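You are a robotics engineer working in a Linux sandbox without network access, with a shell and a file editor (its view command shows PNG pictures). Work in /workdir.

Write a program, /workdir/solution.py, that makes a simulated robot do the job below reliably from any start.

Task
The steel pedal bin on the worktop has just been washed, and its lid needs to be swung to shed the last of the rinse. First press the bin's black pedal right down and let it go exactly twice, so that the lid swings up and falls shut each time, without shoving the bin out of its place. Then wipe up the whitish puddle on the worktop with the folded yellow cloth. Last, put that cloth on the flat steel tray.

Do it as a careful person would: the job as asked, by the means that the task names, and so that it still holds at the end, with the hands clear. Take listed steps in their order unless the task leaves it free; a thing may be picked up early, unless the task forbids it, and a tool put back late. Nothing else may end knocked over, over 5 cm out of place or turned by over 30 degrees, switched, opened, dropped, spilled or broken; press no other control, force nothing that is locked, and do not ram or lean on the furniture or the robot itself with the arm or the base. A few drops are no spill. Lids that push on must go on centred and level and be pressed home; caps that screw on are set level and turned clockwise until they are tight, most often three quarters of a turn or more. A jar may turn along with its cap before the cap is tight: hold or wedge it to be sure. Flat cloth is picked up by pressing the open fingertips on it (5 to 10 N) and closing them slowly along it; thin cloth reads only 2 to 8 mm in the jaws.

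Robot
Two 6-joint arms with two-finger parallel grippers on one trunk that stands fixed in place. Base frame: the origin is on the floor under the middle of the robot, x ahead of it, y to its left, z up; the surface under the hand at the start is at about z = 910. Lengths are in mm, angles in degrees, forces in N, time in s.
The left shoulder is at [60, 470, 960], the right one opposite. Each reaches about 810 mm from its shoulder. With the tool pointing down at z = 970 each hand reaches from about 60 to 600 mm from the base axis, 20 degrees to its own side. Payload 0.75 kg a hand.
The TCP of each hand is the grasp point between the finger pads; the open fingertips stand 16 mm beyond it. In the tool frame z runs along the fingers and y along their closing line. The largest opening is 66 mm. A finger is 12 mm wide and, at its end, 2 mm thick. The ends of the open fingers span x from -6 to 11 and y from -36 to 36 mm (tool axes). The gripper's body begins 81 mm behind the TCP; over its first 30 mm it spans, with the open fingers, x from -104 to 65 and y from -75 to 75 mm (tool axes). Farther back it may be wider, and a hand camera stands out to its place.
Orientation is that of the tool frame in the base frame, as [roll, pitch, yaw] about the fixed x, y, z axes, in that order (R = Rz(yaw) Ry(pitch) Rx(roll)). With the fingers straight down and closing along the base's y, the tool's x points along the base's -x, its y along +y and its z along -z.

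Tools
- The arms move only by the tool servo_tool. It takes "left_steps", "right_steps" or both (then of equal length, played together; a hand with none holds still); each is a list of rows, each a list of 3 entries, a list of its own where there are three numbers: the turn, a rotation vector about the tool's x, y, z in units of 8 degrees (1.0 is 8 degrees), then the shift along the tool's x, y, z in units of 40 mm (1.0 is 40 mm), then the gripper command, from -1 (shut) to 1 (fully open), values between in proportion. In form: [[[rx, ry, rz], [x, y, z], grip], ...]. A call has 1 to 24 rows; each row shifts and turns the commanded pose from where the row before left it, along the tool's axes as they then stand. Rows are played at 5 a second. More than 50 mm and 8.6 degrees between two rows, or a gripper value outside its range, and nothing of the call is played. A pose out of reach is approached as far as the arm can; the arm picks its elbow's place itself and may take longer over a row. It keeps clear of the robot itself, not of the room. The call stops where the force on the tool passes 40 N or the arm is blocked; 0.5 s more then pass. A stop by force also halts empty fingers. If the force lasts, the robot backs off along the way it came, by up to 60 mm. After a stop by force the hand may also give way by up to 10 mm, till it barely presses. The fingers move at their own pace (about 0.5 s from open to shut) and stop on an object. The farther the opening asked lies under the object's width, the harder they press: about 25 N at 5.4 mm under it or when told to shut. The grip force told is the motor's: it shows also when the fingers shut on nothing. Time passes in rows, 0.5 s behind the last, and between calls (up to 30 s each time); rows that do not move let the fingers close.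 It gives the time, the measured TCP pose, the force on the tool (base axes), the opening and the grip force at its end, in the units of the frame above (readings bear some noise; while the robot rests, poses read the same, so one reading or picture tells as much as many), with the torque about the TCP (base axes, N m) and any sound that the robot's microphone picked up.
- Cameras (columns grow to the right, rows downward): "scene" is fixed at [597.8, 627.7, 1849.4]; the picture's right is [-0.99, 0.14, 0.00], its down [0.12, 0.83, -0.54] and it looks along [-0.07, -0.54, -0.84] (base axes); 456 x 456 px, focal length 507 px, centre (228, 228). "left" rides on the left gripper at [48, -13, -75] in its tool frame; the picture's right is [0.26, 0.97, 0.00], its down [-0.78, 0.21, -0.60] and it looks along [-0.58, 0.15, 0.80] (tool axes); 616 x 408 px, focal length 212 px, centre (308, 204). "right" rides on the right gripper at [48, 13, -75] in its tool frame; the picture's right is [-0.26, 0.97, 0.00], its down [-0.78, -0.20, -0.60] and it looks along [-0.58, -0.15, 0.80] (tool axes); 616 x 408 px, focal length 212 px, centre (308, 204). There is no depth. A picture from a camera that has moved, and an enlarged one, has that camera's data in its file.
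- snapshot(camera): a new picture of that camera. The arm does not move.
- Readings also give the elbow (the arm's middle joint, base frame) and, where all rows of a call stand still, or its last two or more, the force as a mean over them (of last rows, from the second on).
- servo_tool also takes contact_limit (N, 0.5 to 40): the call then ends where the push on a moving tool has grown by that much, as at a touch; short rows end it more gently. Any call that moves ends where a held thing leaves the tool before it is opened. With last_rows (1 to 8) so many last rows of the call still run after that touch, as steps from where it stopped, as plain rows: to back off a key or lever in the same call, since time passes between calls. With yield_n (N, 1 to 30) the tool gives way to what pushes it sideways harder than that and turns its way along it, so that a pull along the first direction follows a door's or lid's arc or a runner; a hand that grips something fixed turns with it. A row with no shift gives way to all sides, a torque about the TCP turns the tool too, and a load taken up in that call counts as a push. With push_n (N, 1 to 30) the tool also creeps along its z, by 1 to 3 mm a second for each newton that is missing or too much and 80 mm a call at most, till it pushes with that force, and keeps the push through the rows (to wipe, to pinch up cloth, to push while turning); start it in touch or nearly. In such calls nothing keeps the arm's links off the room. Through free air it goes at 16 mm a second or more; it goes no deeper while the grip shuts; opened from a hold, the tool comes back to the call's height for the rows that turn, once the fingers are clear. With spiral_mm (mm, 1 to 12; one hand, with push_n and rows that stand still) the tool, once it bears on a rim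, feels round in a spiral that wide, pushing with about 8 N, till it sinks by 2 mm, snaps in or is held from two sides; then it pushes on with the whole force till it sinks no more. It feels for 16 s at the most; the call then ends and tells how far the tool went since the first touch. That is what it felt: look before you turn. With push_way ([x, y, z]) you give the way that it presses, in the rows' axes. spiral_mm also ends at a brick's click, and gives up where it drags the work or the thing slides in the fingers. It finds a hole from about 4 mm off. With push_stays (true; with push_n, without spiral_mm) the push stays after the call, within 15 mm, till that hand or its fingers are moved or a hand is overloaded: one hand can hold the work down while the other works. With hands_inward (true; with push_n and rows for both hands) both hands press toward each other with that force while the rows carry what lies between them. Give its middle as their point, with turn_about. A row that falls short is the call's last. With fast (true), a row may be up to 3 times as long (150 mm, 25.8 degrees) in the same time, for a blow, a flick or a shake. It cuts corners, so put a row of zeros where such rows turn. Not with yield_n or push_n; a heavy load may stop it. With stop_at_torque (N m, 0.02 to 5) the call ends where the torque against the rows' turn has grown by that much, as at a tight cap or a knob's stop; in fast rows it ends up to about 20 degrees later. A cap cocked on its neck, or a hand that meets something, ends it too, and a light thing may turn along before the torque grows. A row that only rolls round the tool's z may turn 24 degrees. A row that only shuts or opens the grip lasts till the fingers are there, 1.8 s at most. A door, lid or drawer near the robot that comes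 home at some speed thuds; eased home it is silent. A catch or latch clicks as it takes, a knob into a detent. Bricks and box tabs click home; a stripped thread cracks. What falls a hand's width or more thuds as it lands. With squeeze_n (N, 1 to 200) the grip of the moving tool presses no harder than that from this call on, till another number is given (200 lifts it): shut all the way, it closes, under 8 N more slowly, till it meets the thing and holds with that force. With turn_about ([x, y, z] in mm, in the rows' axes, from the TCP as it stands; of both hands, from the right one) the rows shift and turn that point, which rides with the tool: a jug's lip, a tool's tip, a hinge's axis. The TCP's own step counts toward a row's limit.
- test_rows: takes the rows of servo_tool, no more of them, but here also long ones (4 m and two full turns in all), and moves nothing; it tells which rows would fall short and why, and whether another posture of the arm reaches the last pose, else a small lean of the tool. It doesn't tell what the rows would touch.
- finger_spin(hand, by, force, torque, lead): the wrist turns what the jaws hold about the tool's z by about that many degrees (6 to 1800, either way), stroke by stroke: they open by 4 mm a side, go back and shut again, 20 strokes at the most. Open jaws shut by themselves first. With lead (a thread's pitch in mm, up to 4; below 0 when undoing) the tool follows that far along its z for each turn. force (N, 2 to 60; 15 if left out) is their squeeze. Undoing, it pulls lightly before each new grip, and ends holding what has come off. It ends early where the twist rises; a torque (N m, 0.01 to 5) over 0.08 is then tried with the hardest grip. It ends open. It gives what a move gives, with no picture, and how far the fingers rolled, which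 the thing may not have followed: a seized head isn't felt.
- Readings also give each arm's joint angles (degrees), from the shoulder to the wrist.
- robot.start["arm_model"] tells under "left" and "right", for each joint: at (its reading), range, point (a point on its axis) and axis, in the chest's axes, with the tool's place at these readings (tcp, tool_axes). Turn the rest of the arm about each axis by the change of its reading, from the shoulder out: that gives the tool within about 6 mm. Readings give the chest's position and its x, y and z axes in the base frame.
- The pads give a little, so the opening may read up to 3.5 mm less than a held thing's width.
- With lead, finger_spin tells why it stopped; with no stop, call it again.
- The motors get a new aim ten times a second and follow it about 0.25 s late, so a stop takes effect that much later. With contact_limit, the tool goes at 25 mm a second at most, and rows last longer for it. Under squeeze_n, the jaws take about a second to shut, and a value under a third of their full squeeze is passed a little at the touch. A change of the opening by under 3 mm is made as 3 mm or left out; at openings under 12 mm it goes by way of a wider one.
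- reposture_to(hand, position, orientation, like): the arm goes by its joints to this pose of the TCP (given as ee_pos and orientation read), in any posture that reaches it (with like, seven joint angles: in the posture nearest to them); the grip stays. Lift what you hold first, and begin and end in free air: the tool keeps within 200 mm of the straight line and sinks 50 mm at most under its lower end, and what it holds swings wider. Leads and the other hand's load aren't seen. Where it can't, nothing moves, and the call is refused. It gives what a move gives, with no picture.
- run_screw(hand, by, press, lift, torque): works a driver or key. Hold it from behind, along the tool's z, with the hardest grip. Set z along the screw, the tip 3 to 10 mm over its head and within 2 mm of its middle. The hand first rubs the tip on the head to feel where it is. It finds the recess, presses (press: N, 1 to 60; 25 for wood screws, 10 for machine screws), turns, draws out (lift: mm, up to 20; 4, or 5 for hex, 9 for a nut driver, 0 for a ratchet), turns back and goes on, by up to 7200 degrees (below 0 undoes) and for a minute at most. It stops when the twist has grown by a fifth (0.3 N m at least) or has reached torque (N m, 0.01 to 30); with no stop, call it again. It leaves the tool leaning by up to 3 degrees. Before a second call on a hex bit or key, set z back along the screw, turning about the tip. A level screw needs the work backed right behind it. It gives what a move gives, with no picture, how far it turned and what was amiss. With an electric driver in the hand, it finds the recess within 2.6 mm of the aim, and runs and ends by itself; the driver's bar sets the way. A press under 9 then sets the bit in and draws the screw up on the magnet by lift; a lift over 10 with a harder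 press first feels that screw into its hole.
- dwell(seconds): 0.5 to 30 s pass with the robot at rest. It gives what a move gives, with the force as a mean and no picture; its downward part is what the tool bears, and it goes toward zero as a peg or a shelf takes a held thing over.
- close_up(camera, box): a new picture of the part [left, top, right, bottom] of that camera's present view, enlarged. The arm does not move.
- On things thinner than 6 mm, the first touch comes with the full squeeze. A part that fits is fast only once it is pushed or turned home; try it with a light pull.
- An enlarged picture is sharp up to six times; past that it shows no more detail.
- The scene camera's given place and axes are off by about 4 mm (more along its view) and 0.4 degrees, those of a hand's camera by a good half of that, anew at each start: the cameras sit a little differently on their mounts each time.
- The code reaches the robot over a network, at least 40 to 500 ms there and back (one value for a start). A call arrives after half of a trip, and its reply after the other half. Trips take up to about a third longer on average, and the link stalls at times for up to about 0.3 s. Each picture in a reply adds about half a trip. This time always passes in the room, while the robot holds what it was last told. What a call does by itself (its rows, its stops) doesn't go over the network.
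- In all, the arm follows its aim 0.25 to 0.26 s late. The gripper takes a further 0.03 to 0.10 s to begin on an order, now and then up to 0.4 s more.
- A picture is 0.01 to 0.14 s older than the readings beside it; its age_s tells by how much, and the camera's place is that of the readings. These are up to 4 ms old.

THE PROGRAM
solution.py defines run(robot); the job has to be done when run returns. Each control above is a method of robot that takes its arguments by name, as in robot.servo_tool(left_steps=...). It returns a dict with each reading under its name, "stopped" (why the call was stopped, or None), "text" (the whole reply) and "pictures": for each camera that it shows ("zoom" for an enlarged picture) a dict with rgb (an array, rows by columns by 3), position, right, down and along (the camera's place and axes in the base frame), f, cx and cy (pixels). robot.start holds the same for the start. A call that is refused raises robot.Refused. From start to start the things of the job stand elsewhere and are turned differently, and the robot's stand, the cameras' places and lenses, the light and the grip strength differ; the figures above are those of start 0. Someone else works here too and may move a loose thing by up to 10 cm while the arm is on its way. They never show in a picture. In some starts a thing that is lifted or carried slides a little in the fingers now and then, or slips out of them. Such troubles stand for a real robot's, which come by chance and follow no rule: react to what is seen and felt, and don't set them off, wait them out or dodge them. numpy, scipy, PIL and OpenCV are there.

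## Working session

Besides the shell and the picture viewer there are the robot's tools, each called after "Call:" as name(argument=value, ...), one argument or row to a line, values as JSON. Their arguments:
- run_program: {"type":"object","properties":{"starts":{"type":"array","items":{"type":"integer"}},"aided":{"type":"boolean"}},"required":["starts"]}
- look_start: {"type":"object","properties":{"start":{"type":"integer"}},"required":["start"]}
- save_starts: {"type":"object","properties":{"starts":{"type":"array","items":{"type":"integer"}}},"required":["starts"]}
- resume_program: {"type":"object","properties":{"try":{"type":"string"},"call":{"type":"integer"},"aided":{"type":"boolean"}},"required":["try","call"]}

Start 0 reads:
t: 0.0
left_ee_pos: [261.8, 124.9, 1110.1]
left_orientation: [179.5, -0.4, 179.9]
left_force: [0.2, 0.0, 1.6]
left_wrist_torque: [-0.06, -0.01, 0.01]
left_gripper_width: 66.0
left_gripper_force: 0.1
left_joint angles: [59.7, 9.7, 0.0, 68.0, 0.1, 103.0, 59.5]
left_elbow: [115.3, 375.9, 1246.0]
right_ee_pos: [355.3, -686.0, 1097.8]
right_orientation: [178.7, -1.7, 179.9]
right_force: [0.2, 1.4, -0.9]
right_wrist_torque: [-0.07, -0.05, 0.01]
right_gripper_width: 66.0
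right_gripper_force: 0.1
right_joint angles: [-36.2, 3.2, 0.0, 78.9, 0.0, 100.0, -36.1]
right_elbow: [121.9, -515.0, 1255.8]
chest position: [-0.1, 0.0, 959.9]
chest axes: [[1.0, 0.0, 0.0], [0.0, 1.0, 0.0], [0.0, 0.0, 1.0]]
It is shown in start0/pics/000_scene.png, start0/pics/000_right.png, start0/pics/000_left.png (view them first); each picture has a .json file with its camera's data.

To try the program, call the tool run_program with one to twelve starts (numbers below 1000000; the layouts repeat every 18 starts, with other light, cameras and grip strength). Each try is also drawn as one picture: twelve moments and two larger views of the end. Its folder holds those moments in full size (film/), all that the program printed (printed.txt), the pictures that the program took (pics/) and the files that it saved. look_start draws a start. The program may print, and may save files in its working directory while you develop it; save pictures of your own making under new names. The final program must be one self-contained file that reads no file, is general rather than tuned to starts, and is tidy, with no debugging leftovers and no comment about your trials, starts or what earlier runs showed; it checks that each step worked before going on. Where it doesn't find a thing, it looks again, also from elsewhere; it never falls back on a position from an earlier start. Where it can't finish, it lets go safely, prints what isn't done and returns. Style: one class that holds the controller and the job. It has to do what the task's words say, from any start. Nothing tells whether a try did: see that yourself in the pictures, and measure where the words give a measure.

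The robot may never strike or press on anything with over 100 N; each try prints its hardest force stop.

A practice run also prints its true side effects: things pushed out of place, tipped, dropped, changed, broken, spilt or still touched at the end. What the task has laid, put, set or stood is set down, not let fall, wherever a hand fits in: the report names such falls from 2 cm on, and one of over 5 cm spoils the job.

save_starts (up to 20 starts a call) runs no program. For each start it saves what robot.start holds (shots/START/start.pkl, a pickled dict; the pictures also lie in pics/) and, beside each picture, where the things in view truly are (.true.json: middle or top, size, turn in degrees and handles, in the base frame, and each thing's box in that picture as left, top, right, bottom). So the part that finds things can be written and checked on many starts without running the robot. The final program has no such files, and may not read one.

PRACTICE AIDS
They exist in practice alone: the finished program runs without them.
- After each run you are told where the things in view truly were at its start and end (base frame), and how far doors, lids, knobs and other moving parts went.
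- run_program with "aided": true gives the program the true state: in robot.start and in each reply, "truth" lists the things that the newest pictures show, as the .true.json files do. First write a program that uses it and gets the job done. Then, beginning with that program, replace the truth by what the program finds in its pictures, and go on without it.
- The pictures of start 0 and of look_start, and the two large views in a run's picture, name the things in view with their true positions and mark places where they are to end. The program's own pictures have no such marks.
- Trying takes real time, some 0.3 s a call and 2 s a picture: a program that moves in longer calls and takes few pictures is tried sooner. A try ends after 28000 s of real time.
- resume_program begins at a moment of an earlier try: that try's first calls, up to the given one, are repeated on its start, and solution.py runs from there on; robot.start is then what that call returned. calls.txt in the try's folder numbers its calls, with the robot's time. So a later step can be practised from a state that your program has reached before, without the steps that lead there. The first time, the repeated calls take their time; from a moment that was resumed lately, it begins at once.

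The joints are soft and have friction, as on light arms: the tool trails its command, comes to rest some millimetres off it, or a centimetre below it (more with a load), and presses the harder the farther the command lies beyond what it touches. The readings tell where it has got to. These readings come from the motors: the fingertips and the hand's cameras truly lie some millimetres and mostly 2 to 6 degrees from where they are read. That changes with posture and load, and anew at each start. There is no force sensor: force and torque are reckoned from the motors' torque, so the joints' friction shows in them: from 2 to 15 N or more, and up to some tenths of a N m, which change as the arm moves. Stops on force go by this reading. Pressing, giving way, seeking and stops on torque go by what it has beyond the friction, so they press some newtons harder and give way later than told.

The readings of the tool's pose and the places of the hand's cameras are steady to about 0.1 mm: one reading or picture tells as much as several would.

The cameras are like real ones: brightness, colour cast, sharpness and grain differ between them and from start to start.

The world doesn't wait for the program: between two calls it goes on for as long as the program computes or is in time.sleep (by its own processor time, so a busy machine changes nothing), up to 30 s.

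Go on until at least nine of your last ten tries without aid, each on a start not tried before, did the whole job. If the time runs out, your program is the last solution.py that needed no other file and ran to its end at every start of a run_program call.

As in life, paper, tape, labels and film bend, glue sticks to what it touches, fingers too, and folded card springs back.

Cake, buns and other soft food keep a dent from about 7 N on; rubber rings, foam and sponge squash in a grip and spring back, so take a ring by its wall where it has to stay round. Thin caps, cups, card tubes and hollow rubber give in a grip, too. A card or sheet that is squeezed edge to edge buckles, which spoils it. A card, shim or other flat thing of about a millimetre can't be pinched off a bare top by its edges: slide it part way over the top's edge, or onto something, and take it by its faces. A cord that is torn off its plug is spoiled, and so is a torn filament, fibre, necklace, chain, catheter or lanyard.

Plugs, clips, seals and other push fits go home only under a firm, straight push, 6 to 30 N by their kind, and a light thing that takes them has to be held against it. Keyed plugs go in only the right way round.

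```bash
cd /workdir; ls -la . start0 start0/pics; cat start0/pics/*.json; nproc; free -g
```

```text
.:
total 16
drwxr-xr-x  4 agent agent 4096 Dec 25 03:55 .
drwxr-xr-x 22 root  root  4096 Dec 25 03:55 ..
drwxr-xr-x  2 agent agent 4096 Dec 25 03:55 pics
drwxr-xr-x  3 agent agent 4096 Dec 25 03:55 start0

start0:
total 12
drwxr-xr-x 3 agent agent 4096 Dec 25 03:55 .
drwxr-xr-x 4 agent agent 4096 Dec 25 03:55 ..
drwxr-xr-x 2 agent agent 4096 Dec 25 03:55 pics

start0/pics:
total 1212
drwxr-xr-x 2 agent agent   4096 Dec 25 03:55 .
drwxr-xr-x 3 agent agent   4096 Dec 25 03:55 ..
-rw-r--r-- 1 agent agent    195 Jan  1  1970 000_left.json
-rw-r--r-- 1 agent agent 427184 Jan  1  1970 000_left.png
-rw-r--r-- 1 agent agent    196 Jan  1  1970 000_right.json
-rw-r--r-- 1 agent agent 386768 Jan  1  1970 000_right.png
-rw-r--r-- 1 agent agent    193 Jan  1  1970 000_scene.json
-rw-r--r-- 1 agent agent 400017 Jan  1  1970 000_scene.png
{"position": [214.2, 111.8, 1186.4], "right": [-0.2548, 0.967, 0.0093], "down": [0.7793, 0.1997, 0.5941], "along": [0.5726, 0.1586, -0.8044], "f": 212.0, "cx": 308.0, "cy": 204.0, "age_s": 0.023}{"position": [309.9, -675.2, 1175.1], "right": [0.2574, 0.9662, 0.013], "down": [0.7924, -0.2187, 0.5693], "along": [0.5529, -0.1362, -0.822], "f": 212.0, "cx": 308.0, "cy": 204.0, "age_s": 0.031}{"position": [597.8, 627.7, 1849.4], "right": [-0.9904, 0.1382, 0.0], "down": [0.1161, 0.8319, -0.5426], "along": [-0.075, -0.5374, -0.84], "f": 506.7, "cx": 228.0, "cy": 228.0, "age_s": 0.053}2
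               total        used        free      shared  buff/cache   available
Mem:               3           0           3           0           0           3
Swap:              0           0           0
```

View /workdir/start0/pics/000_scene.png

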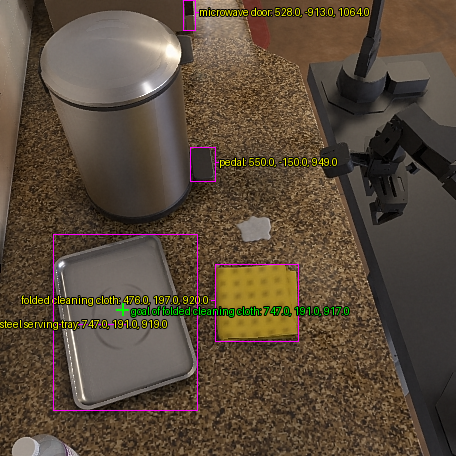

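View /workdir/start0/pics/000_left.png

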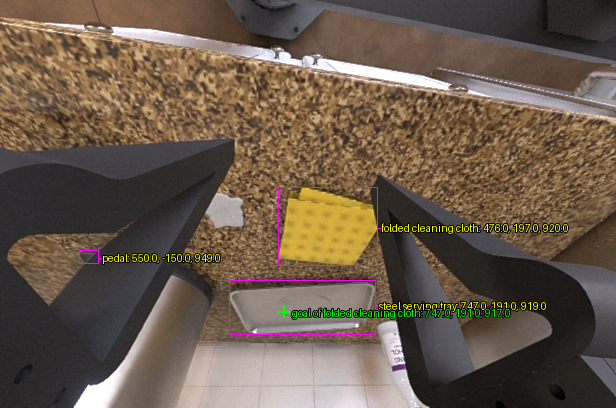

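View /workdir/start0/pics/000_right.png

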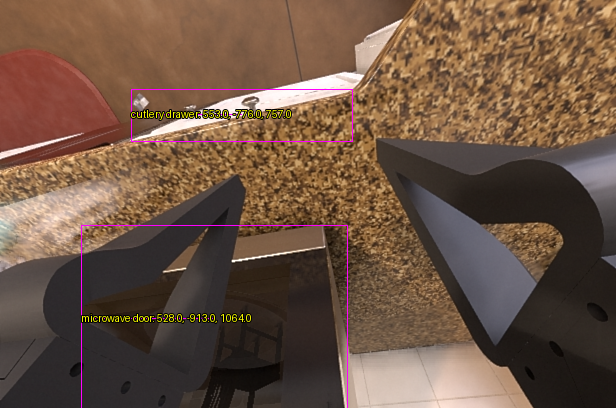

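Call:
save_starts(
  starts=[0,1,2,3,4,5,6,7,8,9,10,11,12,13,14,15,16,17],
)

```text
shots/0: start.pkl, pics/000_scene.true.json, pics/000_right.true.json, pics/000_left.true.json
shots/1: start.pkl, pics/000_scene.true.json, pics/000_right.true.json, pics/000_left.true.json
shots/2: start.pkl, pics/000_scene.true.json, pics/000_right.true.json, pics/000_left.true.json
shots/3: start.pkl, pics/000_scene.true.json, pics/000_right.true.json, pics/000_left.true.json
shots/4: start.pkl, pics/000_scene.true.json, pics/000_right.true.json, pics/000_left.true.json
shots/5: start.pkl, pics/000_scene.true.json, pics/000_right.true.json, pics/000_left.true.json
shots/6: start.pkl, pics/000_scene.true.json, pics/000_right.true.json, pics/000_left.true.json
shots/7: start.pkl, pics/000_scene.true.json, pics/000_right.true.json, pics/000_left.true.json
shots/8: start.pkl, pics/000_scene.true.json, pics/000_right.true.json, pics/000_left.true.json
shots/9: start.pkl, pics/000_scene.true.json, pics/000_right.true.json, pics/000_left.true.json
shots/10: start.pkl, pics/000_scene.true.json, pics/000_right.true.json, pics/000_left.true.json
shots/11: start.pkl, pics/000_scene.true.json, pics/000_right.true.json, pics/000_left.true.json
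shots/12: start.pkl, pics/000_scene.true.json, pics/000_right.true.json, pics/000_left.true.json
shots/13: start.pkl, pics/000_scene.true.json, pics/000_right.true.json, pics/000_left.true.json
shots/14: start.pkl, pics/000_scene.true.json, pics/000_right.true.json, pics/000_left.true.json
shots/15: start.pkl, pics/000_scene.true.json, pics/000_right.true.json, pics/000_left.true.json
shots/16: start.pkl, pics/000_scene.true.json, pics/000_right.true.json, pics/000_left.true.json
shots/17: start.pkl, pics/000_scene.true.json, pics/000_right.true.json, pics/000_left.true.json
```

```bash
cd /workdir; ls shots/0/pics; cat shots/0/pics/000_scene.true.json; echo; python3 -c "
import pickle
s=pickle.load(open('shots/0/start.pkl','rb'))
for k,v in s.items():
    if k=='pictures':
        for c,p in v.items(): print(c,{a:(b if a!='rgb' else b.shape) for a,b in p.items()})
    else: print(k,repr(v))
"
python3 -c "
from PIL import Image
im=Image.new('RGB',(456*3,456*3))
for j in range(2):
  for i in range(9):
    im.paste(Image.open(f'shots/{j*9+i}/pics/000_scene.png'),(456*(i%3),456*(i//3)))
  im.save(f'm{j}.png')
"; python3 -c "import cv2,scipy,numpy,sys;print(cv2.__version__,scipy.__version__,numpy.__version__,sys.version)"; pip list 2>/dev/null
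```

```text
000_left.json
000_left.png
000_left.true.json
000_right.json
000_right.png
000_right.true.json
000_scene.json
000_scene.png
000_scene.true.json
{"time_s": 0.0, "things": [{"name": "pedal", "centre": [550.0, -150.0, 949.0], "handles": [[547.0, -150.0, 954.0]], "moves": "turns", "axis": [0.0, -1.0, 0.0], "pivot": [795.0, -150.0, 946.0], "now": -0.0, "shut_open": [0.0, 6.0], "box": [190, 147, 215, 181]}, {"name": "folded cleaning cloth", "centre": [476.0, 197.0, 920.0], "size": [161.0, 168.0, 20.0], "yaw": -95.0, "tilt": 0, "foot_top_z": [909.0, 931.0], "box": [215, 264, 298, 341]}, {"name": "steel serving tray", "centre": [747.0, 191.0, 919.0], "size": [220.0, 320.0, 18.0], "yaw": -169.0, "tilt": 0, "foot_top_z": [910.0, 928.0], "box": [53, 234, 197, 410]}, {"name": "microwave door", "centre": [528.0, -913.0, 1064.0], "moves": "turns", "axis": [0.0, 0.0, -1.0], "pivot": [525.0, -692.0, 910.0], "now": 0.0, "shut_open": [0.0, 100.0], "box": [183, 0, 195, 30]}, {"name": "cutlery drawer", "centre": [553.0, -776.0, 757.0], "handles": [[345.0, -776.0, 772.0]], "moves": "slides", "axis": [-1.0, 0.0, 0.0], "now": 0.0, "shut_open": [0.0, 360.0]}]}
stopped None
text 't: 0.0\nleft_ee_pos: [261.8, 124.9, 1110.1]\nleft_orientation: [179.5, -0.4, 179.9]\nleft_force: [0.2, 0.0, 1.6]\nleft_wrist_torque: [-0.06, -0.01, 0.01]\nleft_gripper_width: 66.0\nleft_gripper_force: 0.1\nleft_joint angles: [59.7, 9.7, 0.0, 68.0, 0.1, 103.0, 59.5]\nleft_elbow: [115.3, 375.9, 1246.0]\nright_ee_pos: [355.3, -686.0, 1097.8]\nright_orientation: [178.7, -1.7, 179.9]\nright_force: [0.2, 1.4, -0.9]\nright_wrist_torque: [-0.07, -0.05, 0.01]\nright_gripper_width: 66.0\nright_gripper_force: 0.1\nright_joint angles: [-36.2, 3.2, 0.0, 78.9, 0.0, 100.0, -36.1]\nright_elbow: [121.9, -515.0, 1255.8]\nchest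 position: [-0.1, 0.0, 959.9]\nchest axes: [[1.0, 0.0, 0.0], [0.0, 1.0, 0.0], [0.0, 0.0, 1.0]]'
t 0.0
left_ee_pos [261.8, 124.9, 1110.1]
left_orientation [179.5, -0.4, 179.9]
left_force [0.2, 0.0, 1.6]
left_wrist_torque [-0.06, -0.01, 0.01]
left_gripper_width 66.0
left_gripper_force 0.1
left_joint angles [59.7, 9.7, 0.0, 68.0, 0.1, 103.0, 59.5]
left_elbow [115.3, 375.9, 1246.0]
right_ee_pos [355.3, -686.0, 1097.8]
right_orientation [178.7, -1.7, 179.9]
right_force [0.2, 1.4, -0.9]
right_wrist_torque [-0.07, -0.05, 0.01]
right_gripper_width 66.0
right_gripper_force 0.1
right_joint angles [-36.2, 3.2, 0.0, 78.9, 0.0, 100.0, -36.1]
right_elbow [121.9, -515.0, 1255.8]
chest position [-0.1, 0.0, 959.9]
chest axes [[1.0, 0.0, 0.0], [0.0, 1.0, 0.0], [0.0, 0.0, 1.0]]
scene {'position': array([ 597.8,  627.7, 1849.4]), 'right': array([-0.9904,  0.1382,  0.    ]), 'down': array([ 0.1161,  0.8319, -0.5426]), 'along': array([-0.075 , -0.5374, -0.84  ]), 'f': 506.7, 'cx': 228.0, 'cy': 228.0, 'age_s': 0.053, 'rgb': (456, 456, 3)}
right {'position': array([ 309.9, -675.2, 1175.1]), 'right': array([0.2574, 0.9662, 0.013 ]), 'down': array([ 0.7924, -0.2187,  0.5693]), 'along': array([ 0.5529, -0.1362, -0.822 ]), 'f': 212.0, 'cx': 308.0, 'cy': 204.0, 'age_s': 0.031, 'rgb': (408, 616, 3)}
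left {'position': array([ 214.2,  111.8, 1186.4]), 'right': array([-0.2548,  0.967 ,  0.0093]), 'down': array([0.7793, 0.1997, 0.5941]), 'along': array([ 0.5726,  0.1586, -0.8044]), 'f': 212.0, 'cx': 308.0, 'cy': 204.0, 'age_s': 0.023, 'rgb': (408, 616, 3)}
arm_model {'left': {'at': [59.65, 9.67, 0.0, 67.95, 0.08, 103.04, 59.53], 'range': [[-175.0, 175.0], [-104.0, 70.0], [0.0, 0.0], [2.0, 178.0], [-175.0, 175.0], [-105.0, 126.0], [-175.0, 175.0]], 'point': [[60.0, 470.0, -48.0], [60.0, 470.0, 0.0], [60.0, 470.0, 0.0], [115.1, 375.8, 285.7], [213.8, 207.3, 328.6], [263.2, 123.0, 350.0], [262.4, 123.9, 245.3]], 'axis': [[0.0, 0.0, -1.0], [0.863, 0.5052, 0.0], [0.0, 0.0, 0.0], [0.863, 0.5052, 0.0], [-0.4935, 0.8429, -0.2144], [0.8631, 0.505, -0.0013], [0.007, -0.0093, 0.9999]], 'slides': [False, False, False, False, False, False, False], 'tcp': [261.8, 124.8, 150.3], 'tool_axes': [[-1.0, 0.0017, 0.0062], [0.0017, 1.0, 0.0093], [-0.0062, 0.0093, -0.9999]]}, 'right': {'at': [-36.18, 3.21, 0.0, 78.91, 0.0, 100.04, -36.14], 'range': [[-175.0, 175.0], [-104.0, 70.0], [0.0, 0.0], [2.0, 178.0], [-175.0, 175.0], [-105.0, 126.0], [-175.0, 175.0]], 'point': [[60.0, -470.0, -48.1], [60.0, -470.0, 0.0], [60.0, -470.0, 0.0], [121.5, -515.0, 296.2], [281.5, -631.9, 323.6], [361.4, -690.4, 337.3], [358.2, -688.1, 232.7]], 'axis': [[0.0, 0.0, 1.0], [0.5903, 0.8072, 0.0], [0.0, 0.0, 0.0], [0.5903, 0.8072, 0.0], [0.7996, -0.5847, 0.1371], [0.5903, 0.8072, -0.0001], [-0.0305, 0.0222, -0.9993]], 'slides': [False, False, False, False, False, False, False], 'tcp': [355.4, -686.0, 137.7], 'tool_axes': [[-0.9996, 0.001, 0.0297], [0.0017, 0.9998, 0.0221], [-0.0297, 0.0222, -0.9993]]}}
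4.12.0 1.16.1 2.3.5 3.13.15 (main, Aug  5 2026, 12:25:43) [GCC 15.3.0]
```

View /workdir/m0.png

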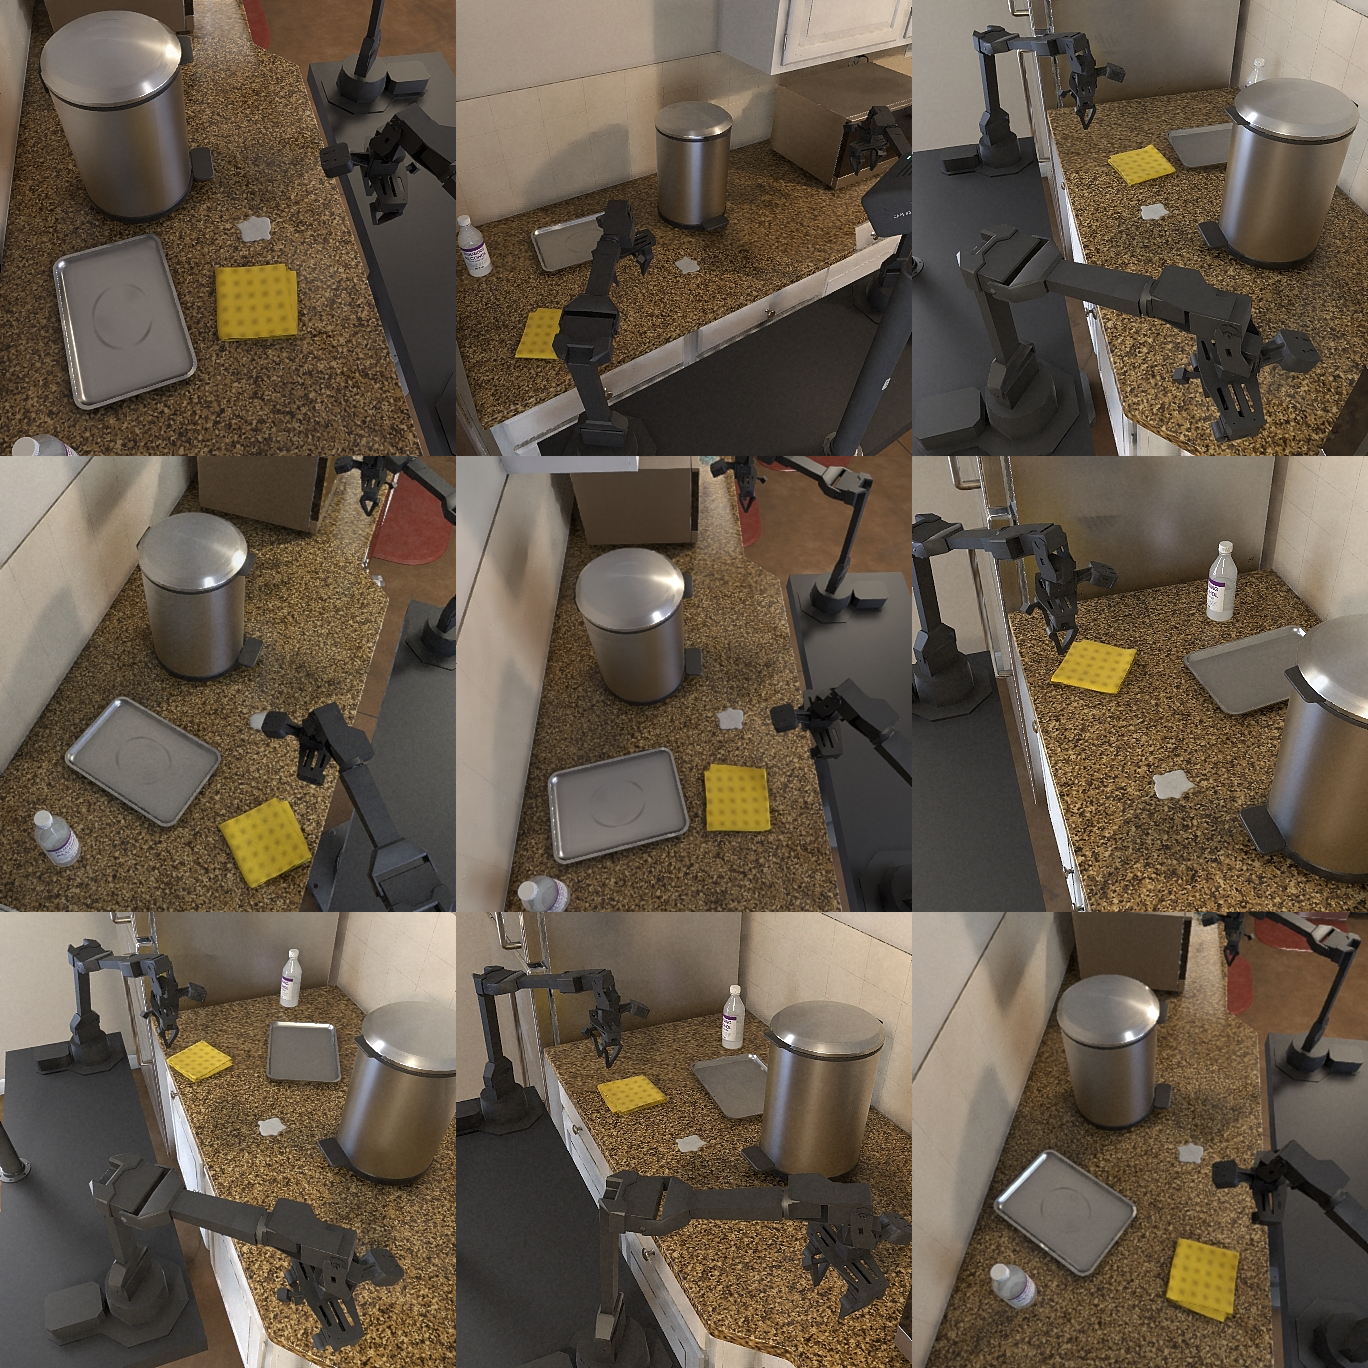

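View /workdir/m1.png

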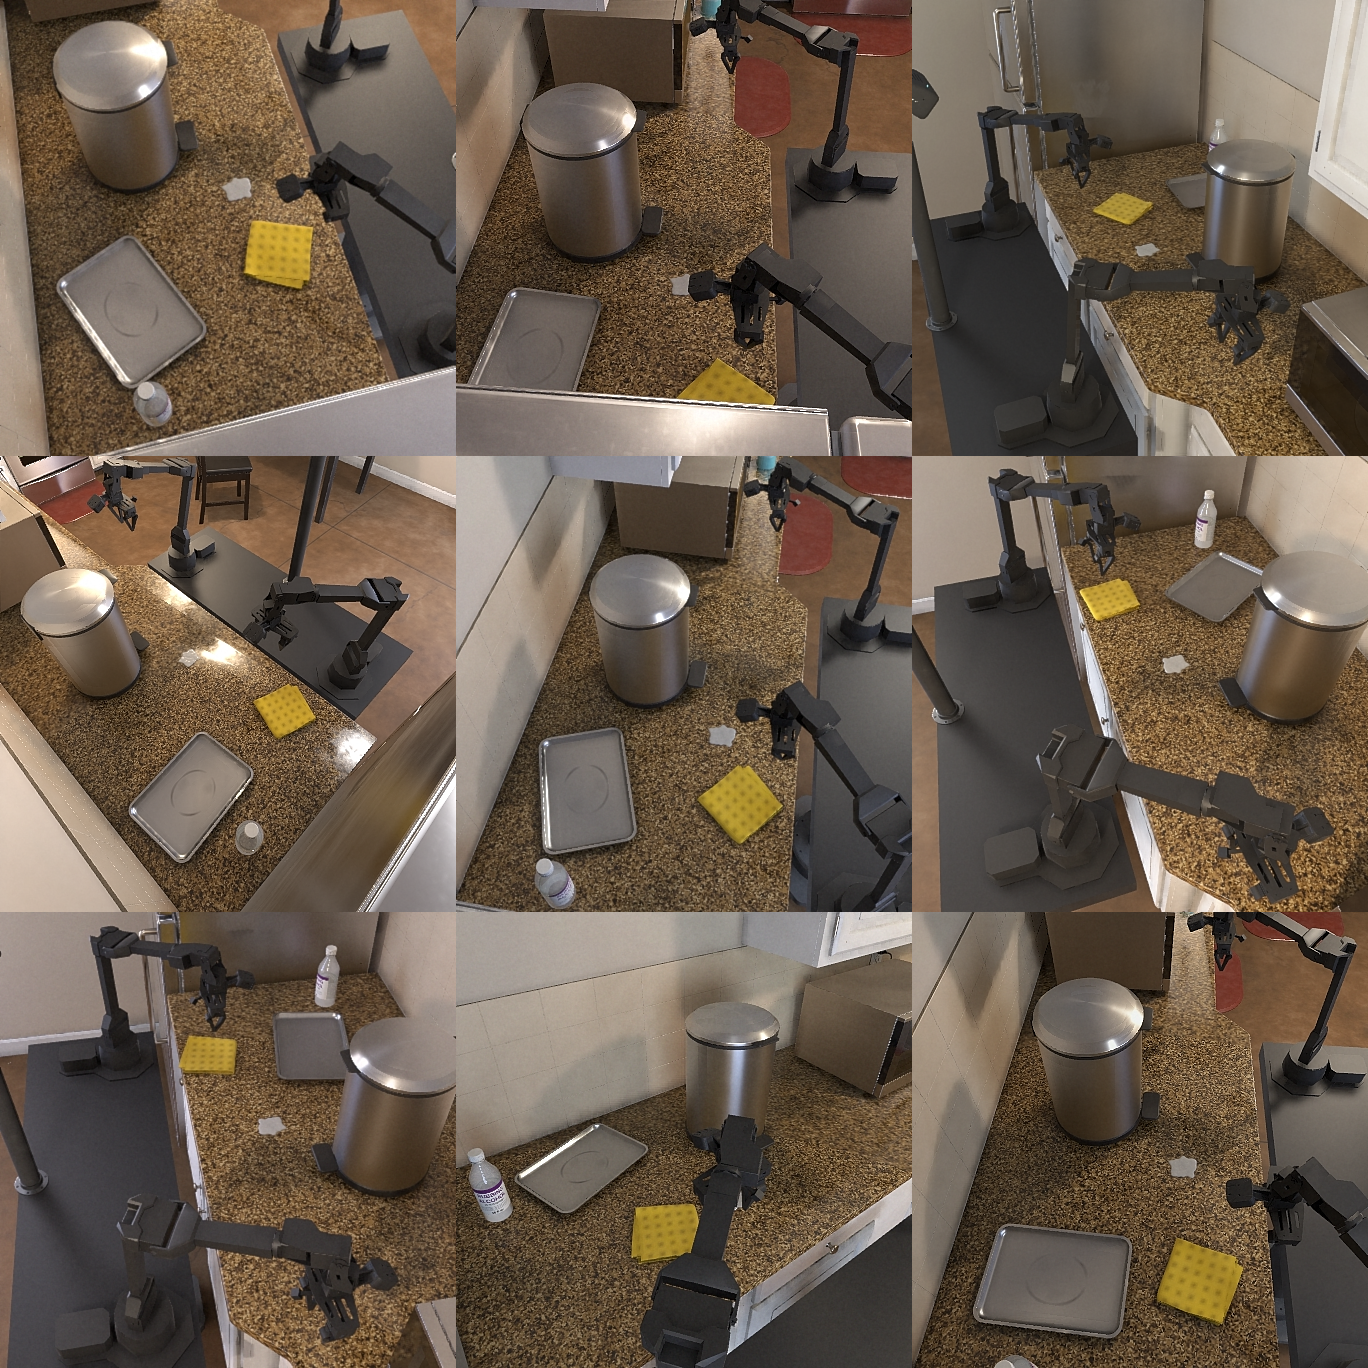

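```bash
cd /workdir; python3 -c "
import pickle,json,numpy as np
for i in range(18):
    s=pickle.load(open(f'shots/{i}/start.pkl','rb'))
    T={}
    for c in ['scene','left','right']:
        for t in json.load(open(f'shots/{i}/pics/000_{c}.true.json'))['things']: T[t['name']]=t
    p=s['pictures']['scene']
    print('==',i,'L',s['left_ee_pos'],s['left_orientation'],'R',s['right_ee_pos'],'cam',p['position'],p['f'], 'sh',s['arm_model']['left']['point'][1],s['arm_model']['right']['point'][1],s['chest position'])
    for n,t in T.items():
        print('   ',n,{k:v for k,v in t.items() if k in ('centre','size','yaw','foot_top_z','pivot','axis','handles')})
"
python3 -c "
from PIL import Image
im=Image.new('RGB',(616*3,408*3))
for j in range(2):
  for i in range(9):
    im.paste(Image.open(f'shots/{j*9+i}/pics/000_left.png'),(616*(i%3),408*(i//3)))
  im.save(f'l{j}.png')
"
```

```text
== 0 L [261.8, 124.9, 1110.1] [179.5, -0.4, 179.9] R [355.3, -686.0, 1097.8] cam [ 597.8  627.7 1849.4] 506.7 sh [60.0, 470.0, 0.0] [60.0, -470.0, 0.0] [-0.1, 0.0, 959.9]
    pedal {'centre': [550.0, -150.0, 949.0], 'handles': [[547.0, -150.0, 954.0]], 'axis': [0.0, -1.0, 0.0], 'pivot': [795.0, -150.0, 946.0]}
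    folded cleaning cloth {'centre': [476.0, 197.0, 920.0], 'size': [161.0, 168.0, 20.0], 'yaw': -95.0, 'foot_top_z': [909.0, 931.0]}
    steel serving tray {'centre': [747.0, 191.0, 919.0], 'size': [220.0, 320.0, 18.0], 'yaw': -169.0, 'foot_top_z': [910.0, 928.0]}
    microwave door {'centre': [528.0, -913.0, 1064.0], 'axis': [0.0, 0.0, -1.0], 'pivot': [525.0, -692.0, 910.0]}
    cutlery drawer {'centre': [553.0, -776.0, 757.0], 'handles': [[345.0, -776.0, 772.0]], 'axis': [-1.0, 0.0, 0.0]}
== 1 L [309.6, 281.4, 1111.6] [179.7, -0.4, -180.0] R [384.9, -638.0, 1097.3] cam [-474.1  604.8 1913. ] 469.4 sh [60.0, 470.0, 0.0] [60.0, -470.0, 0.0] [0.1, -0.2, 960.0]
    pedal {'centre': [550.0, -150.0, 949.0], 'handles': [[547.0, -150.0, 954.0]], 'axis': [0.0, -1.0, 0.0], 'pivot': [795.0, -150.0, 946.0]}
    folded cleaning cloth {'centre': [403.0, 472.0, 920.0], 'size': [161.0, 168.0, 20.0], 'yaw': 57.0, 'foot_top_z': [909.0, 931.0]}
    steel serving tray {'centre': [725.0, 248.0, 919.0], 'size': [220.0, 320.0, 18.0], 'yaw': 175.0, 'foot_top_z': [910.0, 928.0]}
    microwave door {'centre': [528.0, -913.0, 1064.0], 'axis': [0.0, 0.0, -1.0], 'pivot': [525.0, -692.0, 910.0]}
    towel drawer {'centre': [453.0, 400.0, 757.0], 'handles': [[245.0, 400.0, 772.0]], 'axis': [-1.0, 0.0, 0.0]}
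    cutlery drawer {'centre': [553.0, -776.0, 757.0], 'handles': [[345.0, -776.0, 772.0]], 'axis': [-1.0, 0.0, 0.0]}
== 2 L [311.9, 168.1, 1110.9] [179.5, -0.3, -180.0] R [349.2, -693.6, 1095.6] cam [ 156.8 -992.2 1711.8] 476.6 sh [60.0, 470.0, 0.0] [60.0, -470.0, 0.0] [-0.1, 0.0, 959.8]
    pedal {'centre': [550.0, -200.0, 949.0], 'handles': [[547.0, -200.0, 954.0]], 'axis': [0.0, -1.0, 0.0], 'pivot': [795.0, -200.0, 946.0]}
    folded cleaning cloth {'centre': [476.0, 196.0, 920.0], 'size': [161.0, 168.0, 20.0], 'yaw': -168.0, 'foot_top_z': [909.0, 931.0]}
    steel serving tray {'centre': [760.0, 236.0, 919.0], 'size': [220.0, 320.0, 18.0], 'yaw': 90.0, 'foot_top_z': [910.0, 928.0]}
    microwave door {'centre': [528.0, -963.0, 1064.0], 'axis': [0.0, 0.0, -1.0], 'pivot': [525.0, -742.0, 910.0]}
    cutlery drawer {'centre': [553.0, -826.0, 757.0], 'handles': [[345.0, -826.0, 772.0]], 'axis': [-1.0, 0.0, 0.0]}
    towel drawer {'centre': [453.0, 350.0, 757.0], 'handles': [[245.0, 350.0, 772.0]], 'axis': [-1.0, 0.0, 0.0]}
== 3 L [293.6, 198.6, 1111.4] [179.6, -0.3, 179.9] R [371.7, -661.8, 1097.2] cam [ 270.5  772.8 2194.4] 589.1 sh [60.0, 470.0, 0.0] [60.0, -470.0, 0.0] [0.1, -0.0, 960.1]
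    pedal {'centre': [550.0, -150.0, 949.0], 'handles': [[547.0, -150.0, 954.0]], 'axis': [0.0, -1.0, 0.0], 'pivot': [795.0, -150.0, 946.0]}
    folded cleaning cloth {'centre': [349.0, 312.0, 920.0], 'size': [161.0, 168.0, 20.0], 'yaw': -45.0, 'foot_top_z': [909.0, 931.0]}
    steel serving tray {'centre': [694.0, 225.0, 919.0], 'size': [220.0, 320.0, 18.0], 'yaw': 77.0, 'foot_top_z': [910.0, 928.0]}
    microwave door {'centre': [527.0, -914.0, 1064.0], 'axis': [0.0, 0.0, -1.0], 'pivot': [525.0, -692.0, 910.0]}
    cutlery drawer {'centre': [553.0, -776.0, 757.0], 'handles': [[345.0, -776.0, 772.0]], 'axis': [-1.0, 0.0, 0.0]}
== 4 L [304.9, 181.5, 1110.7] [179.5, -0.4, 179.9] R [364.2, -672.5, 1097.0] cam [ 583.4  533.9 1972.6] 420.6 sh [60.0, 470.0, 0.0] [60.0, -470.0, 0.0] [-0.1, -0.1, 959.8]
    pedal {'centre': [550.0, -150.0, 949.0], 'handles': [[547.0, -150.0, 954.0]], 'axis': [0.0, -1.0, 0.0], 'pivot': [795.0, -150.0, 946.0]}
    folded cleaning cloth {'centre': [455.0, 241.0, 920.0], 'size': [161.0, 168.0, 20.0], 'yaw': -2.0, 'foot_top_z': [909.0, 931.0]}
    steel serving tray {'centre': [756.0, 249.0, 919.0], 'size': [220.0, 320.0, 18.0], 'yaw': -77.0, 'foot_top_z': [910.0, 928.0]}
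    microwave door {'centre': [528.0, -913.0, 1064.0], 'axis': [0.0, 0.0, -1.0], 'pivot': [525.0, -692.0, 910.0]}
    cutlery drawer {'centre': [553.0, -776.0, 757.0], 'handles': [[345.0, -776.0, 772.0]], 'axis': [-1.0, 0.0, 0.0]}
== 5 L [298.5, 190.6, 1133.9] [179.6, -0.3, 179.9] R [364.6, -672.9, 1098.8] cam [ 156.4 -761.8 1818.1] 626.4 sh [60.0, 470.0, 0.0] [60.0, -470.0, 0.0] [0.2, -0.2, 960.1]
    pedal {'centre': [550.0, -200.0, 949.0], 'handles': [[547.0, -200.0, 954.0]], 'axis': [0.0, -1.0, 0.0], 'pivot': [795.0, -200.0, 946.0]}
    folded cleaning cloth {'centre': [403.0, 357.0, 920.0], 'size': [161.0, 168.0, 20.0], 'yaw': 145.0, 'foot_top_z': [909.0, 931.0]}
    steel serving tray {'centre': [769.0, 223.0, 919.0], 'size': [220.0, 320.0, 18.0], 'yaw': -84.0, 'foot_top_z': [910.0, 928.0]}
    microwave door {'centre': [528.0, -963.0, 1064.0], 'axis': [0.0, 0.0, -1.0], 'pivot': [525.0, -742.0, 910.0]}
    cutlery drawer {'centre': [553.0, -826.0, 757.0], 'handles': [[345.0, -826.0, 772.0]], 'axis': [-1.0, 0.0, 0.0]}
    towel drawer {'centre': [453.0, 350.0, 757.0], 'handles': [[245.0, 350.0, 772.0]], 'axis': [-1.0, 0.0, 0.0]}
== 6 L [273.3, 97.8, 1109.7] [179.4, -0.4, 179.9] R [322.3, -725.0, 1099.3] cam [ 120.5 -952.  1804.6] 455.6 sh [60.0, 470.0, 0.0] [60.0, -470.0, 0.0] [-0.0, 0.1, 960.2]
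    pedal {'centre': [600.0, -300.0, 949.0], 'handles': [[597.0, -300.0, 954.0]], 'axis': [0.0, -1.0, 0.0], 'pivot': [845.0, -300.0, 946.0]}
    folded cleaning cloth {'centre': [391.0, 216.0, 920.0], 'size': [161.0, 168.0, 20.0], 'yaw': 24.0, 'foot_top_z': [909.0, 931.0]}
    steel serving tray {'centre': [726.0, 161.0, 919.0], 'size': [220.0, 320.0, 18.0], 'yaw': -24.0, 'foot_top_z': [910.0, 928.0]}
    microwave door {'centre': [578.0, -1063.0, 1064.0], 'axis': [0.0, 0.0, -1.0], 'pivot': [575.0, -842.0, 910.0]}
    towel drawer {'centre': [503.0, 250.0, 757.0], 'handles': [[295.0, 250.0, 772.0]], 'axis': [-1.0, 0.0, 0.0]}
== 7 L [296.9, 193.8, 1111.5] [179.6, -0.3, 180.0] R [367.6, -667.6, 1099.5] cam [ -115.5 -1160.   1875.4] 626.4 sh [60.0, 470.0, 0.0] [60.0, -470.0, 0.0] [-0.1, -0.0, 960.0]
    pedal {'centre': [550.0, -150.0, 949.0], 'handles': [[547.0, -150.0, 954.0]], 'axis': [0.0, -1.0, 0.0], 'pivot': [795.0, -150.0, 946.0]}
    folded cleaning cloth {'centre': [394.0, 301.0, 920.0], 'size': [161.0, 168.0, 20.0], 'yaw': -86.0, 'foot_top_z': [909.0, 931.0]}
    steel serving tray {'centre': [711.0, 205.0, 919.0], 'size': [220.0, 320.0, 18.0], 'yaw': -5.0, 'foot_top_z': [910.0, 928.0]}
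    microwave door {'centre': [528.0, -913.0, 1064.0], 'axis': [0.0, 0.0, -1.0], 'pivot': [525.0, -692.0, 910.0]}
    cutlery drawer {'centre': [553.0, -776.0, 757.0], 'handles': [[345.0, -776.0, 772.0]], 'axis': [-1.0, 0.0, 0.0]}
    towel drawer {'centre': [453.0, 400.0, 757.0], 'handles': [[245.0, 400.0, 772.0]], 'axis': [-1.0, 0.0, 0.0]}
== 8 L [321.5, 268.3, 1136.6] [179.6, -0.4, 179.9] R [374.8, -655.5, 1099.7] cam [ 533.4  637.7 1924.4] 406.2 sh [60.0, 470.0, 0.0] [60.0, -470.0, 0.0] [-0.1, -0.3, 960.1]
    pedal {'centre': [550.0, -150.0, 949.0], 'handles': [[547.0, -150.0, 954.0]], 'axis': [0.0, -1.0, 0.0], 'pivot': [795.0, -150.0, 946.0]}
    folded cleaning cloth {'centre': [404.0, 372.0, 920.0], 'size': [161.0, 168.0, 20.0], 'yaw': 171.0, 'foot_top_z': [909.0, 931.0]}
    steel serving tray {'centre': [773.0, 237.0, 919.0], 'size': [220.0, 320.0, 18.0], 'yaw': 61.0, 'foot_top_z': [910.0, 928.0]}
    microwave door {'centre': [527.0, -914.0, 1064.0], 'axis': [0.0, 0.0, -1.0], 'pivot': [525.0, -692.0, 910.0]}
    cutlery drawer {'centre': [553.0, -776.0, 757.0], 'handles': [[345.0, -776.0, 772.0]], 'axis': [-1.0, 0.0, 0.0]}
== 9 L [309.0, 174.2, 1111.1] [179.7, -0.3, 180.0] R [347.8, -696.1, 1095.2] cam [ 659.   762.1 2287.4] 615.3 sh [60.0, 470.0, 0.0] [60.0, -470.0, 0.0] [0.0, -0.1, 960.0]
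    pedal {'centre': [550.0, -200.0, 949.0], 'handles': [[547.0, -200.0, 954.0]], 'axis': [0.0, -1.0, 0.0], 'pivot': [795.0, -200.0, 946.0]}
    folded cleaning cloth {'centre': [399.0, 177.0, 920.0], 'size': [161.0, 168.0, 20.0], 'yaw': 157.0, 'foot_top_z': [909.0, 931.0]}
    steel serving tray {'centre': [777.0, 233.0, 919.0], 'size': [220.0, 320.0, 18.0], 'yaw': -155.0, 'foot_top_z': [910.0, 928.0]}
    microwave door {'centre': [528.0, -963.0, 1064.0], 'axis': [0.0, 0.0, -1.0], 'pivot': [525.0, -742.0, 910.0]}
    cutlery drawer {'centre': [553.0, -826.0, 757.0], 'handles': [[345.0, -826.0, 772.0]], 'axis': [-1.0, 0.0, 0.0]}
== 10 L [319.6, 271.0, 1111.5] [179.7, -0.4, 179.9] R [372.6, -660.1, 1094.8] cam [ 388.3  938.5 2107.9] 626.4 sh [60.0, 470.0, 0.0] [60.0, -470.0, 0.0] [0.0, 0.0, 960.0]
    pedal {'centre': [550.0, -150.0, 949.0], 'handles': [[547.0, -150.0, 954.0]], 'axis': [0.0, -1.0, 0.0], 'pivot': [795.0, -150.0, 946.0]}
    folded cleaning cloth {'centre': [354.0, 327.0, 920.0], 'size': [161.0, 168.0, 20.0], 'yaw': 56.0, 'foot_top_z': [909.0, 931.0]}
    steel serving tray {'centre': [766.0, 241.0, 919.0], 'size': [220.0, 320.0, 18.0], 'yaw': -5.0, 'foot_top_z': [910.0, 928.0]}
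    microwave door {'centre': [527.0, -914.0, 1064.0], 'axis': [0.0, 0.0, -1.0], 'pivot': [525.0, -692.0, 910.0]}
    cutlery drawer {'centre': [553.0, -776.0, 757.0], 'handles': [[345.0, -776.0, 772.0]], 'axis': [-1.0, 0.0, 0.0]}
== 11 L [290.1, 203.6, 1110.8] [179.5, -0.3, 179.9] R [370.8, -662.9, 1100.4] cam [ -185.1 -1528.5  2060.5] 626.4 sh [60.0, 470.0, 0.0] [60.0, -470.0, 0.0] [-0.1, -0.1, 959.9]
    pedal {'centre': [550.0, -150.0, 949.0], 'handles': [[547.0, -150.0, 954.0]], 'axis': [0.0, -1.0, 0.0], 'pivot': [795.0, -150.0, 946.0]}
    folded cleaning cloth {'centre': [473.0, 288.0, 920.0], 'size': [161.0, 168.0, 20.0], 'yaw': 123.0, 'foot_top_z': [909.0, 931.0]}
    steel serving tray {'centre': [836.0, 288.0, 919.0], 'size': [220.0, 320.0, 18.0], 'yaw': 88.0, 'foot_top_z': [910.0, 928.0]}
    microwave door {'centre': [527.0, -914.0, 1064.0], 'axis': [0.0, 0.0, -1.0], 'pivot': [525.0, -692.0, 910.0]}
    cutlery drawer {'centre': [553.0, -776.0, 757.0], 'handles': [[345.0, -776.0, 772.0]], 'axis': [-1.0, 0.0, 0.0]}
    towel drawer {'centre': [453.0, 400.0, 757.0], 'handles': [[245.0, 400.0, 772.0]], 'axis': [-1.0, 0.0, 0.0]}
== 12 L [312.3, 279.0, 1111.7] [179.7, -0.3, -180.0] R [300.4, -469.9, 1158.4] cam [ 878.4  653.4 1934.4] 338.0 sh [60.0, 470.0, 0.0] [60.0, -470.0, 0.0] [-0.1, 0.2, 959.9]
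    pedal {'centre': [550.0, -150.0, 949.0], 'handles': [[547.0, -150.0, 954.0]], 'axis': [0.0, -1.0, 0.0], 'pivot': [795.0, -150.0, 946.0]}
    folded cleaning cloth {'centre': [372.0, 419.0, 920.0], 'size': [161.0, 168.0, 20.0], 'yaw': -109.0, 'foot_top_z': [909.0, 931.0]}
    steel serving tray {'centre': [775.0, 397.0, 919.0], 'size': [220.0, 320.0, 18.0], 'yaw': 95.0, 'foot_top_z': [910.0, 928.0]}
== 13 L [301.2, 185.6, 1111.3] [179.7, -0.3, 179.9] R [379.5, -648.2, 1094.4] cam [ 419.5  876.1 2247.2] 559.0 sh [60.0, 470.0, 0.0] [60.0, -470.0, 0.0] [0.0, 0.0, 960.1]
    pedal {'centre': [550.0, -100.0, 949.0], 'handles': [[547.0, -100.0, 954.0]], 'axis': [0.0, -1.0, 0.0], 'pivot': [795.0, -100.0, 946.0]}
    folded cleaning cloth {'centre': [376.0, 260.0, 920.0], 'size': [161.0, 168.0, 20.0], 'yaw': -41.0, 'foot_top_z': [909.0, 931.0]}
    steel serving tray {'centre': [777.0, 293.0, 919.0], 'size': [220.0, 320.0, 18.0], 'yaw': 21.0, 'foot_top_z': [910.0, 928.0]}
    microwave door {'centre': [527.0, -864.0, 1064.0], 'axis': [0.0, 0.0, -1.0], 'pivot': [525.0, -642.0, 910.0]}
    cutlery drawer {'centre': [553.0, -726.0, 757.0], 'handles': [[345.0, -726.0, 772.0]], 'axis': [-1.0, 0.0, 0.0]}
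== 14 L [309.1, 172.9, 1111.1] [179.6, -0.2, 179.9] R [342.4, -702.0, 1095.8] cam [  98.2 -876.2 1878.7] 444.7 sh [60.0, 470.0, 0.0] [60.0, -470.0, 0.0] [-0.1, 0.0, 959.9]
    pedal {'centre': [550.0, -250.0, 949.0], 'handles': [[547.0, -250.0, 954.0]], 'axis': [0.0, -1.0, 0.0], 'pivot': [795.0, -250.0, 946.0]}
    folded cleaning cloth {'centre': [346.0, 251.0, 920.0], 'size': [161.0, 168.0, 20.0], 'yaw': 97.0, 'foot_top_z': [909.0, 931.0]}
    steel serving tray {'centre': [707.0, 206.0, 919.0], 'size': [220.0, 320.0, 18.0], 'yaw': 122.0, 'foot_top_z': [910.0, 928.0]}
    microwave door {'centre': [527.0, -1014.0, 1064.0], 'axis': [0.0, 0.0, -1.0], 'pivot': [525.0, -792.0, 910.0]}
    towel drawer {'centre': [453.0, 300.0, 757.0], 'handles': [[245.0, 300.0, 772.0]], 'axis': [-1.0, 0.0, 0.0]}
    cutlery drawer {'centre': [552.0, -876.0, 757.0], 'handles': [[345.0, -876.0, 772.0]], 'axis': [-1.0, 0.0, 0.0]}
== 15 L [331.8, 254.4, 1111.5] [179.7, -0.3, 179.8] R [384.4, -639.3, 1095.2] cam [  132.7 -1098.6  2115.1] 609.9 sh [60.0, 470.0, 0.0] [60.0, -470.0, 0.0] [0.1, -0.0, 959.9]
    pedal {'centre': [550.0, -150.0, 949.0], 'handles': [[547.0, -150.0, 954.0]], 'axis': [0.0, -1.0, 0.0], 'pivot': [795.0, -150.0, 946.0]}
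    folded cleaning cloth {'centre': [329.0, 342.0, 920.0], 'size': [161.0, 168.0, 20.0], 'yaw': -105.0, 'foot_top_z': [909.0, 931.0]}
    steel serving tray {'centre': [649.0, 326.0, 919.0], 'size': [220.0, 320.0, 18.0], 'yaw': 170.0, 'foot_top_z': [910.0, 928.0]}
    microwave door {'centre': [527.0, -914.0, 1064.0], 'axis': [0.0, 0.0, -1.0], 'pivot': [525.0, -692.0, 910.0]}
    towel drawer {'centre': [453.0, 400.0, 757.0], 'handles': [[245.0, 400.0, 772.0]], 'axis': [-1.0, 0.0, 0.0]}
    cutlery drawer {'centre': [553.0, -776.0, 757.0], 'handles': [[345.0, -776.0, 772.0]], 'axis': [-1.0, 0.0, 0.0]}
== 16 L [299.9, 188.7, 1111.3] [179.6, -0.3, 179.9] R [366.5, -670.3, 1098.9] cam [-101.1  578.  1725.3] 423.8 sh [60.0, 470.0, 0.0] [60.0, -470.0, 0.0] [-0.1, 0.1, 960.0]
    pedal {'centre': [550.0, -150.0, 949.0], 'handles': [[547.0, -150.0, 954.0]], 'axis': [0.0, -1.0, 0.0], 'pivot': [795.0, -150.0, 946.0]}
    folded cleaning cloth {'centre': [461.0, 230.0, 920.0], 'size': [161.0, 168.0, 20.0], 'yaw': 152.0, 'foot_top_z': [909.0, 931.0]}
    steel serving tray {'centre': [792.0, 289.0, 919.0], 'size': [220.0, 320.0, 18.0], 'yaw': -162.0, 'foot_top_z': [910.0, 928.0]}
    microwave door {'centre': [527.0, -914.0, 1064.0], 'axis': [0.0, 0.0, -1.0], 'pivot': [525.0, -692.0, 910.0]}
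    cutlery drawer {'centre': [553.0, -776.0, 757.0], 'handles': [[345.0, -776.0, 772.0]], 'axis': [-1.0, 0.0, 0.0]}
    towel drawer {'centre': [453.0, 400.0, 757.0], 'handles': [[245.0, 400.0, 772.0]], 'axis': [-1.0, 0.0, 0.0]}
== 17 L [287.5, 207.7, 1110.9] [179.6, -0.4, 179.9] R [362.6, -675.0, 1096.9] cam [ 530.5  586.1 1948.9] 446.7 sh [60.0, 470.0, 0.0] [60.0, -470.0, 0.0] [-0.1, -0.2, 959.9]
    pedal {'centre': [550.0, -200.0, 949.0], 'handles': [[547.0, -200.0, 954.0]], 'axis': [0.0, -1.0, 0.0], 'pivot': [795.0, -200.0, 946.0]}
    folded cleaning cloth {'centre': [407.0, 271.0, 920.0], 'size': [161.0, 168.0, 20.0], 'yaw': -107.0, 'foot_top_z': [909.0, 931.0]}
    steel serving tray {'centre': [736.0, 291.0, 919.0], 'size': [220.0, 320.0, 18.0], 'yaw': -92.0, 'foot_top_z': [910.0, 928.0]}
    microwave door {'centre': [527.0, -964.0, 1064.0], 'axis': [0.0, 0.0, -1.0], 'pivot': [525.0, -742.0, 910.0]}
    towel drawer {'centre': [453.0, 350.0, 757.0], 'handles': [[245.0, 350.0, 772.0]], 'axis': [-1.0, 0.0, 0.0]}
    cutlery drawer {'centre': [553.0, -826.0, 757.0], 'handles': [[345.0, -826.0, 772.0]], 'axis': [-1.0, 0.0, 0.0]}
```

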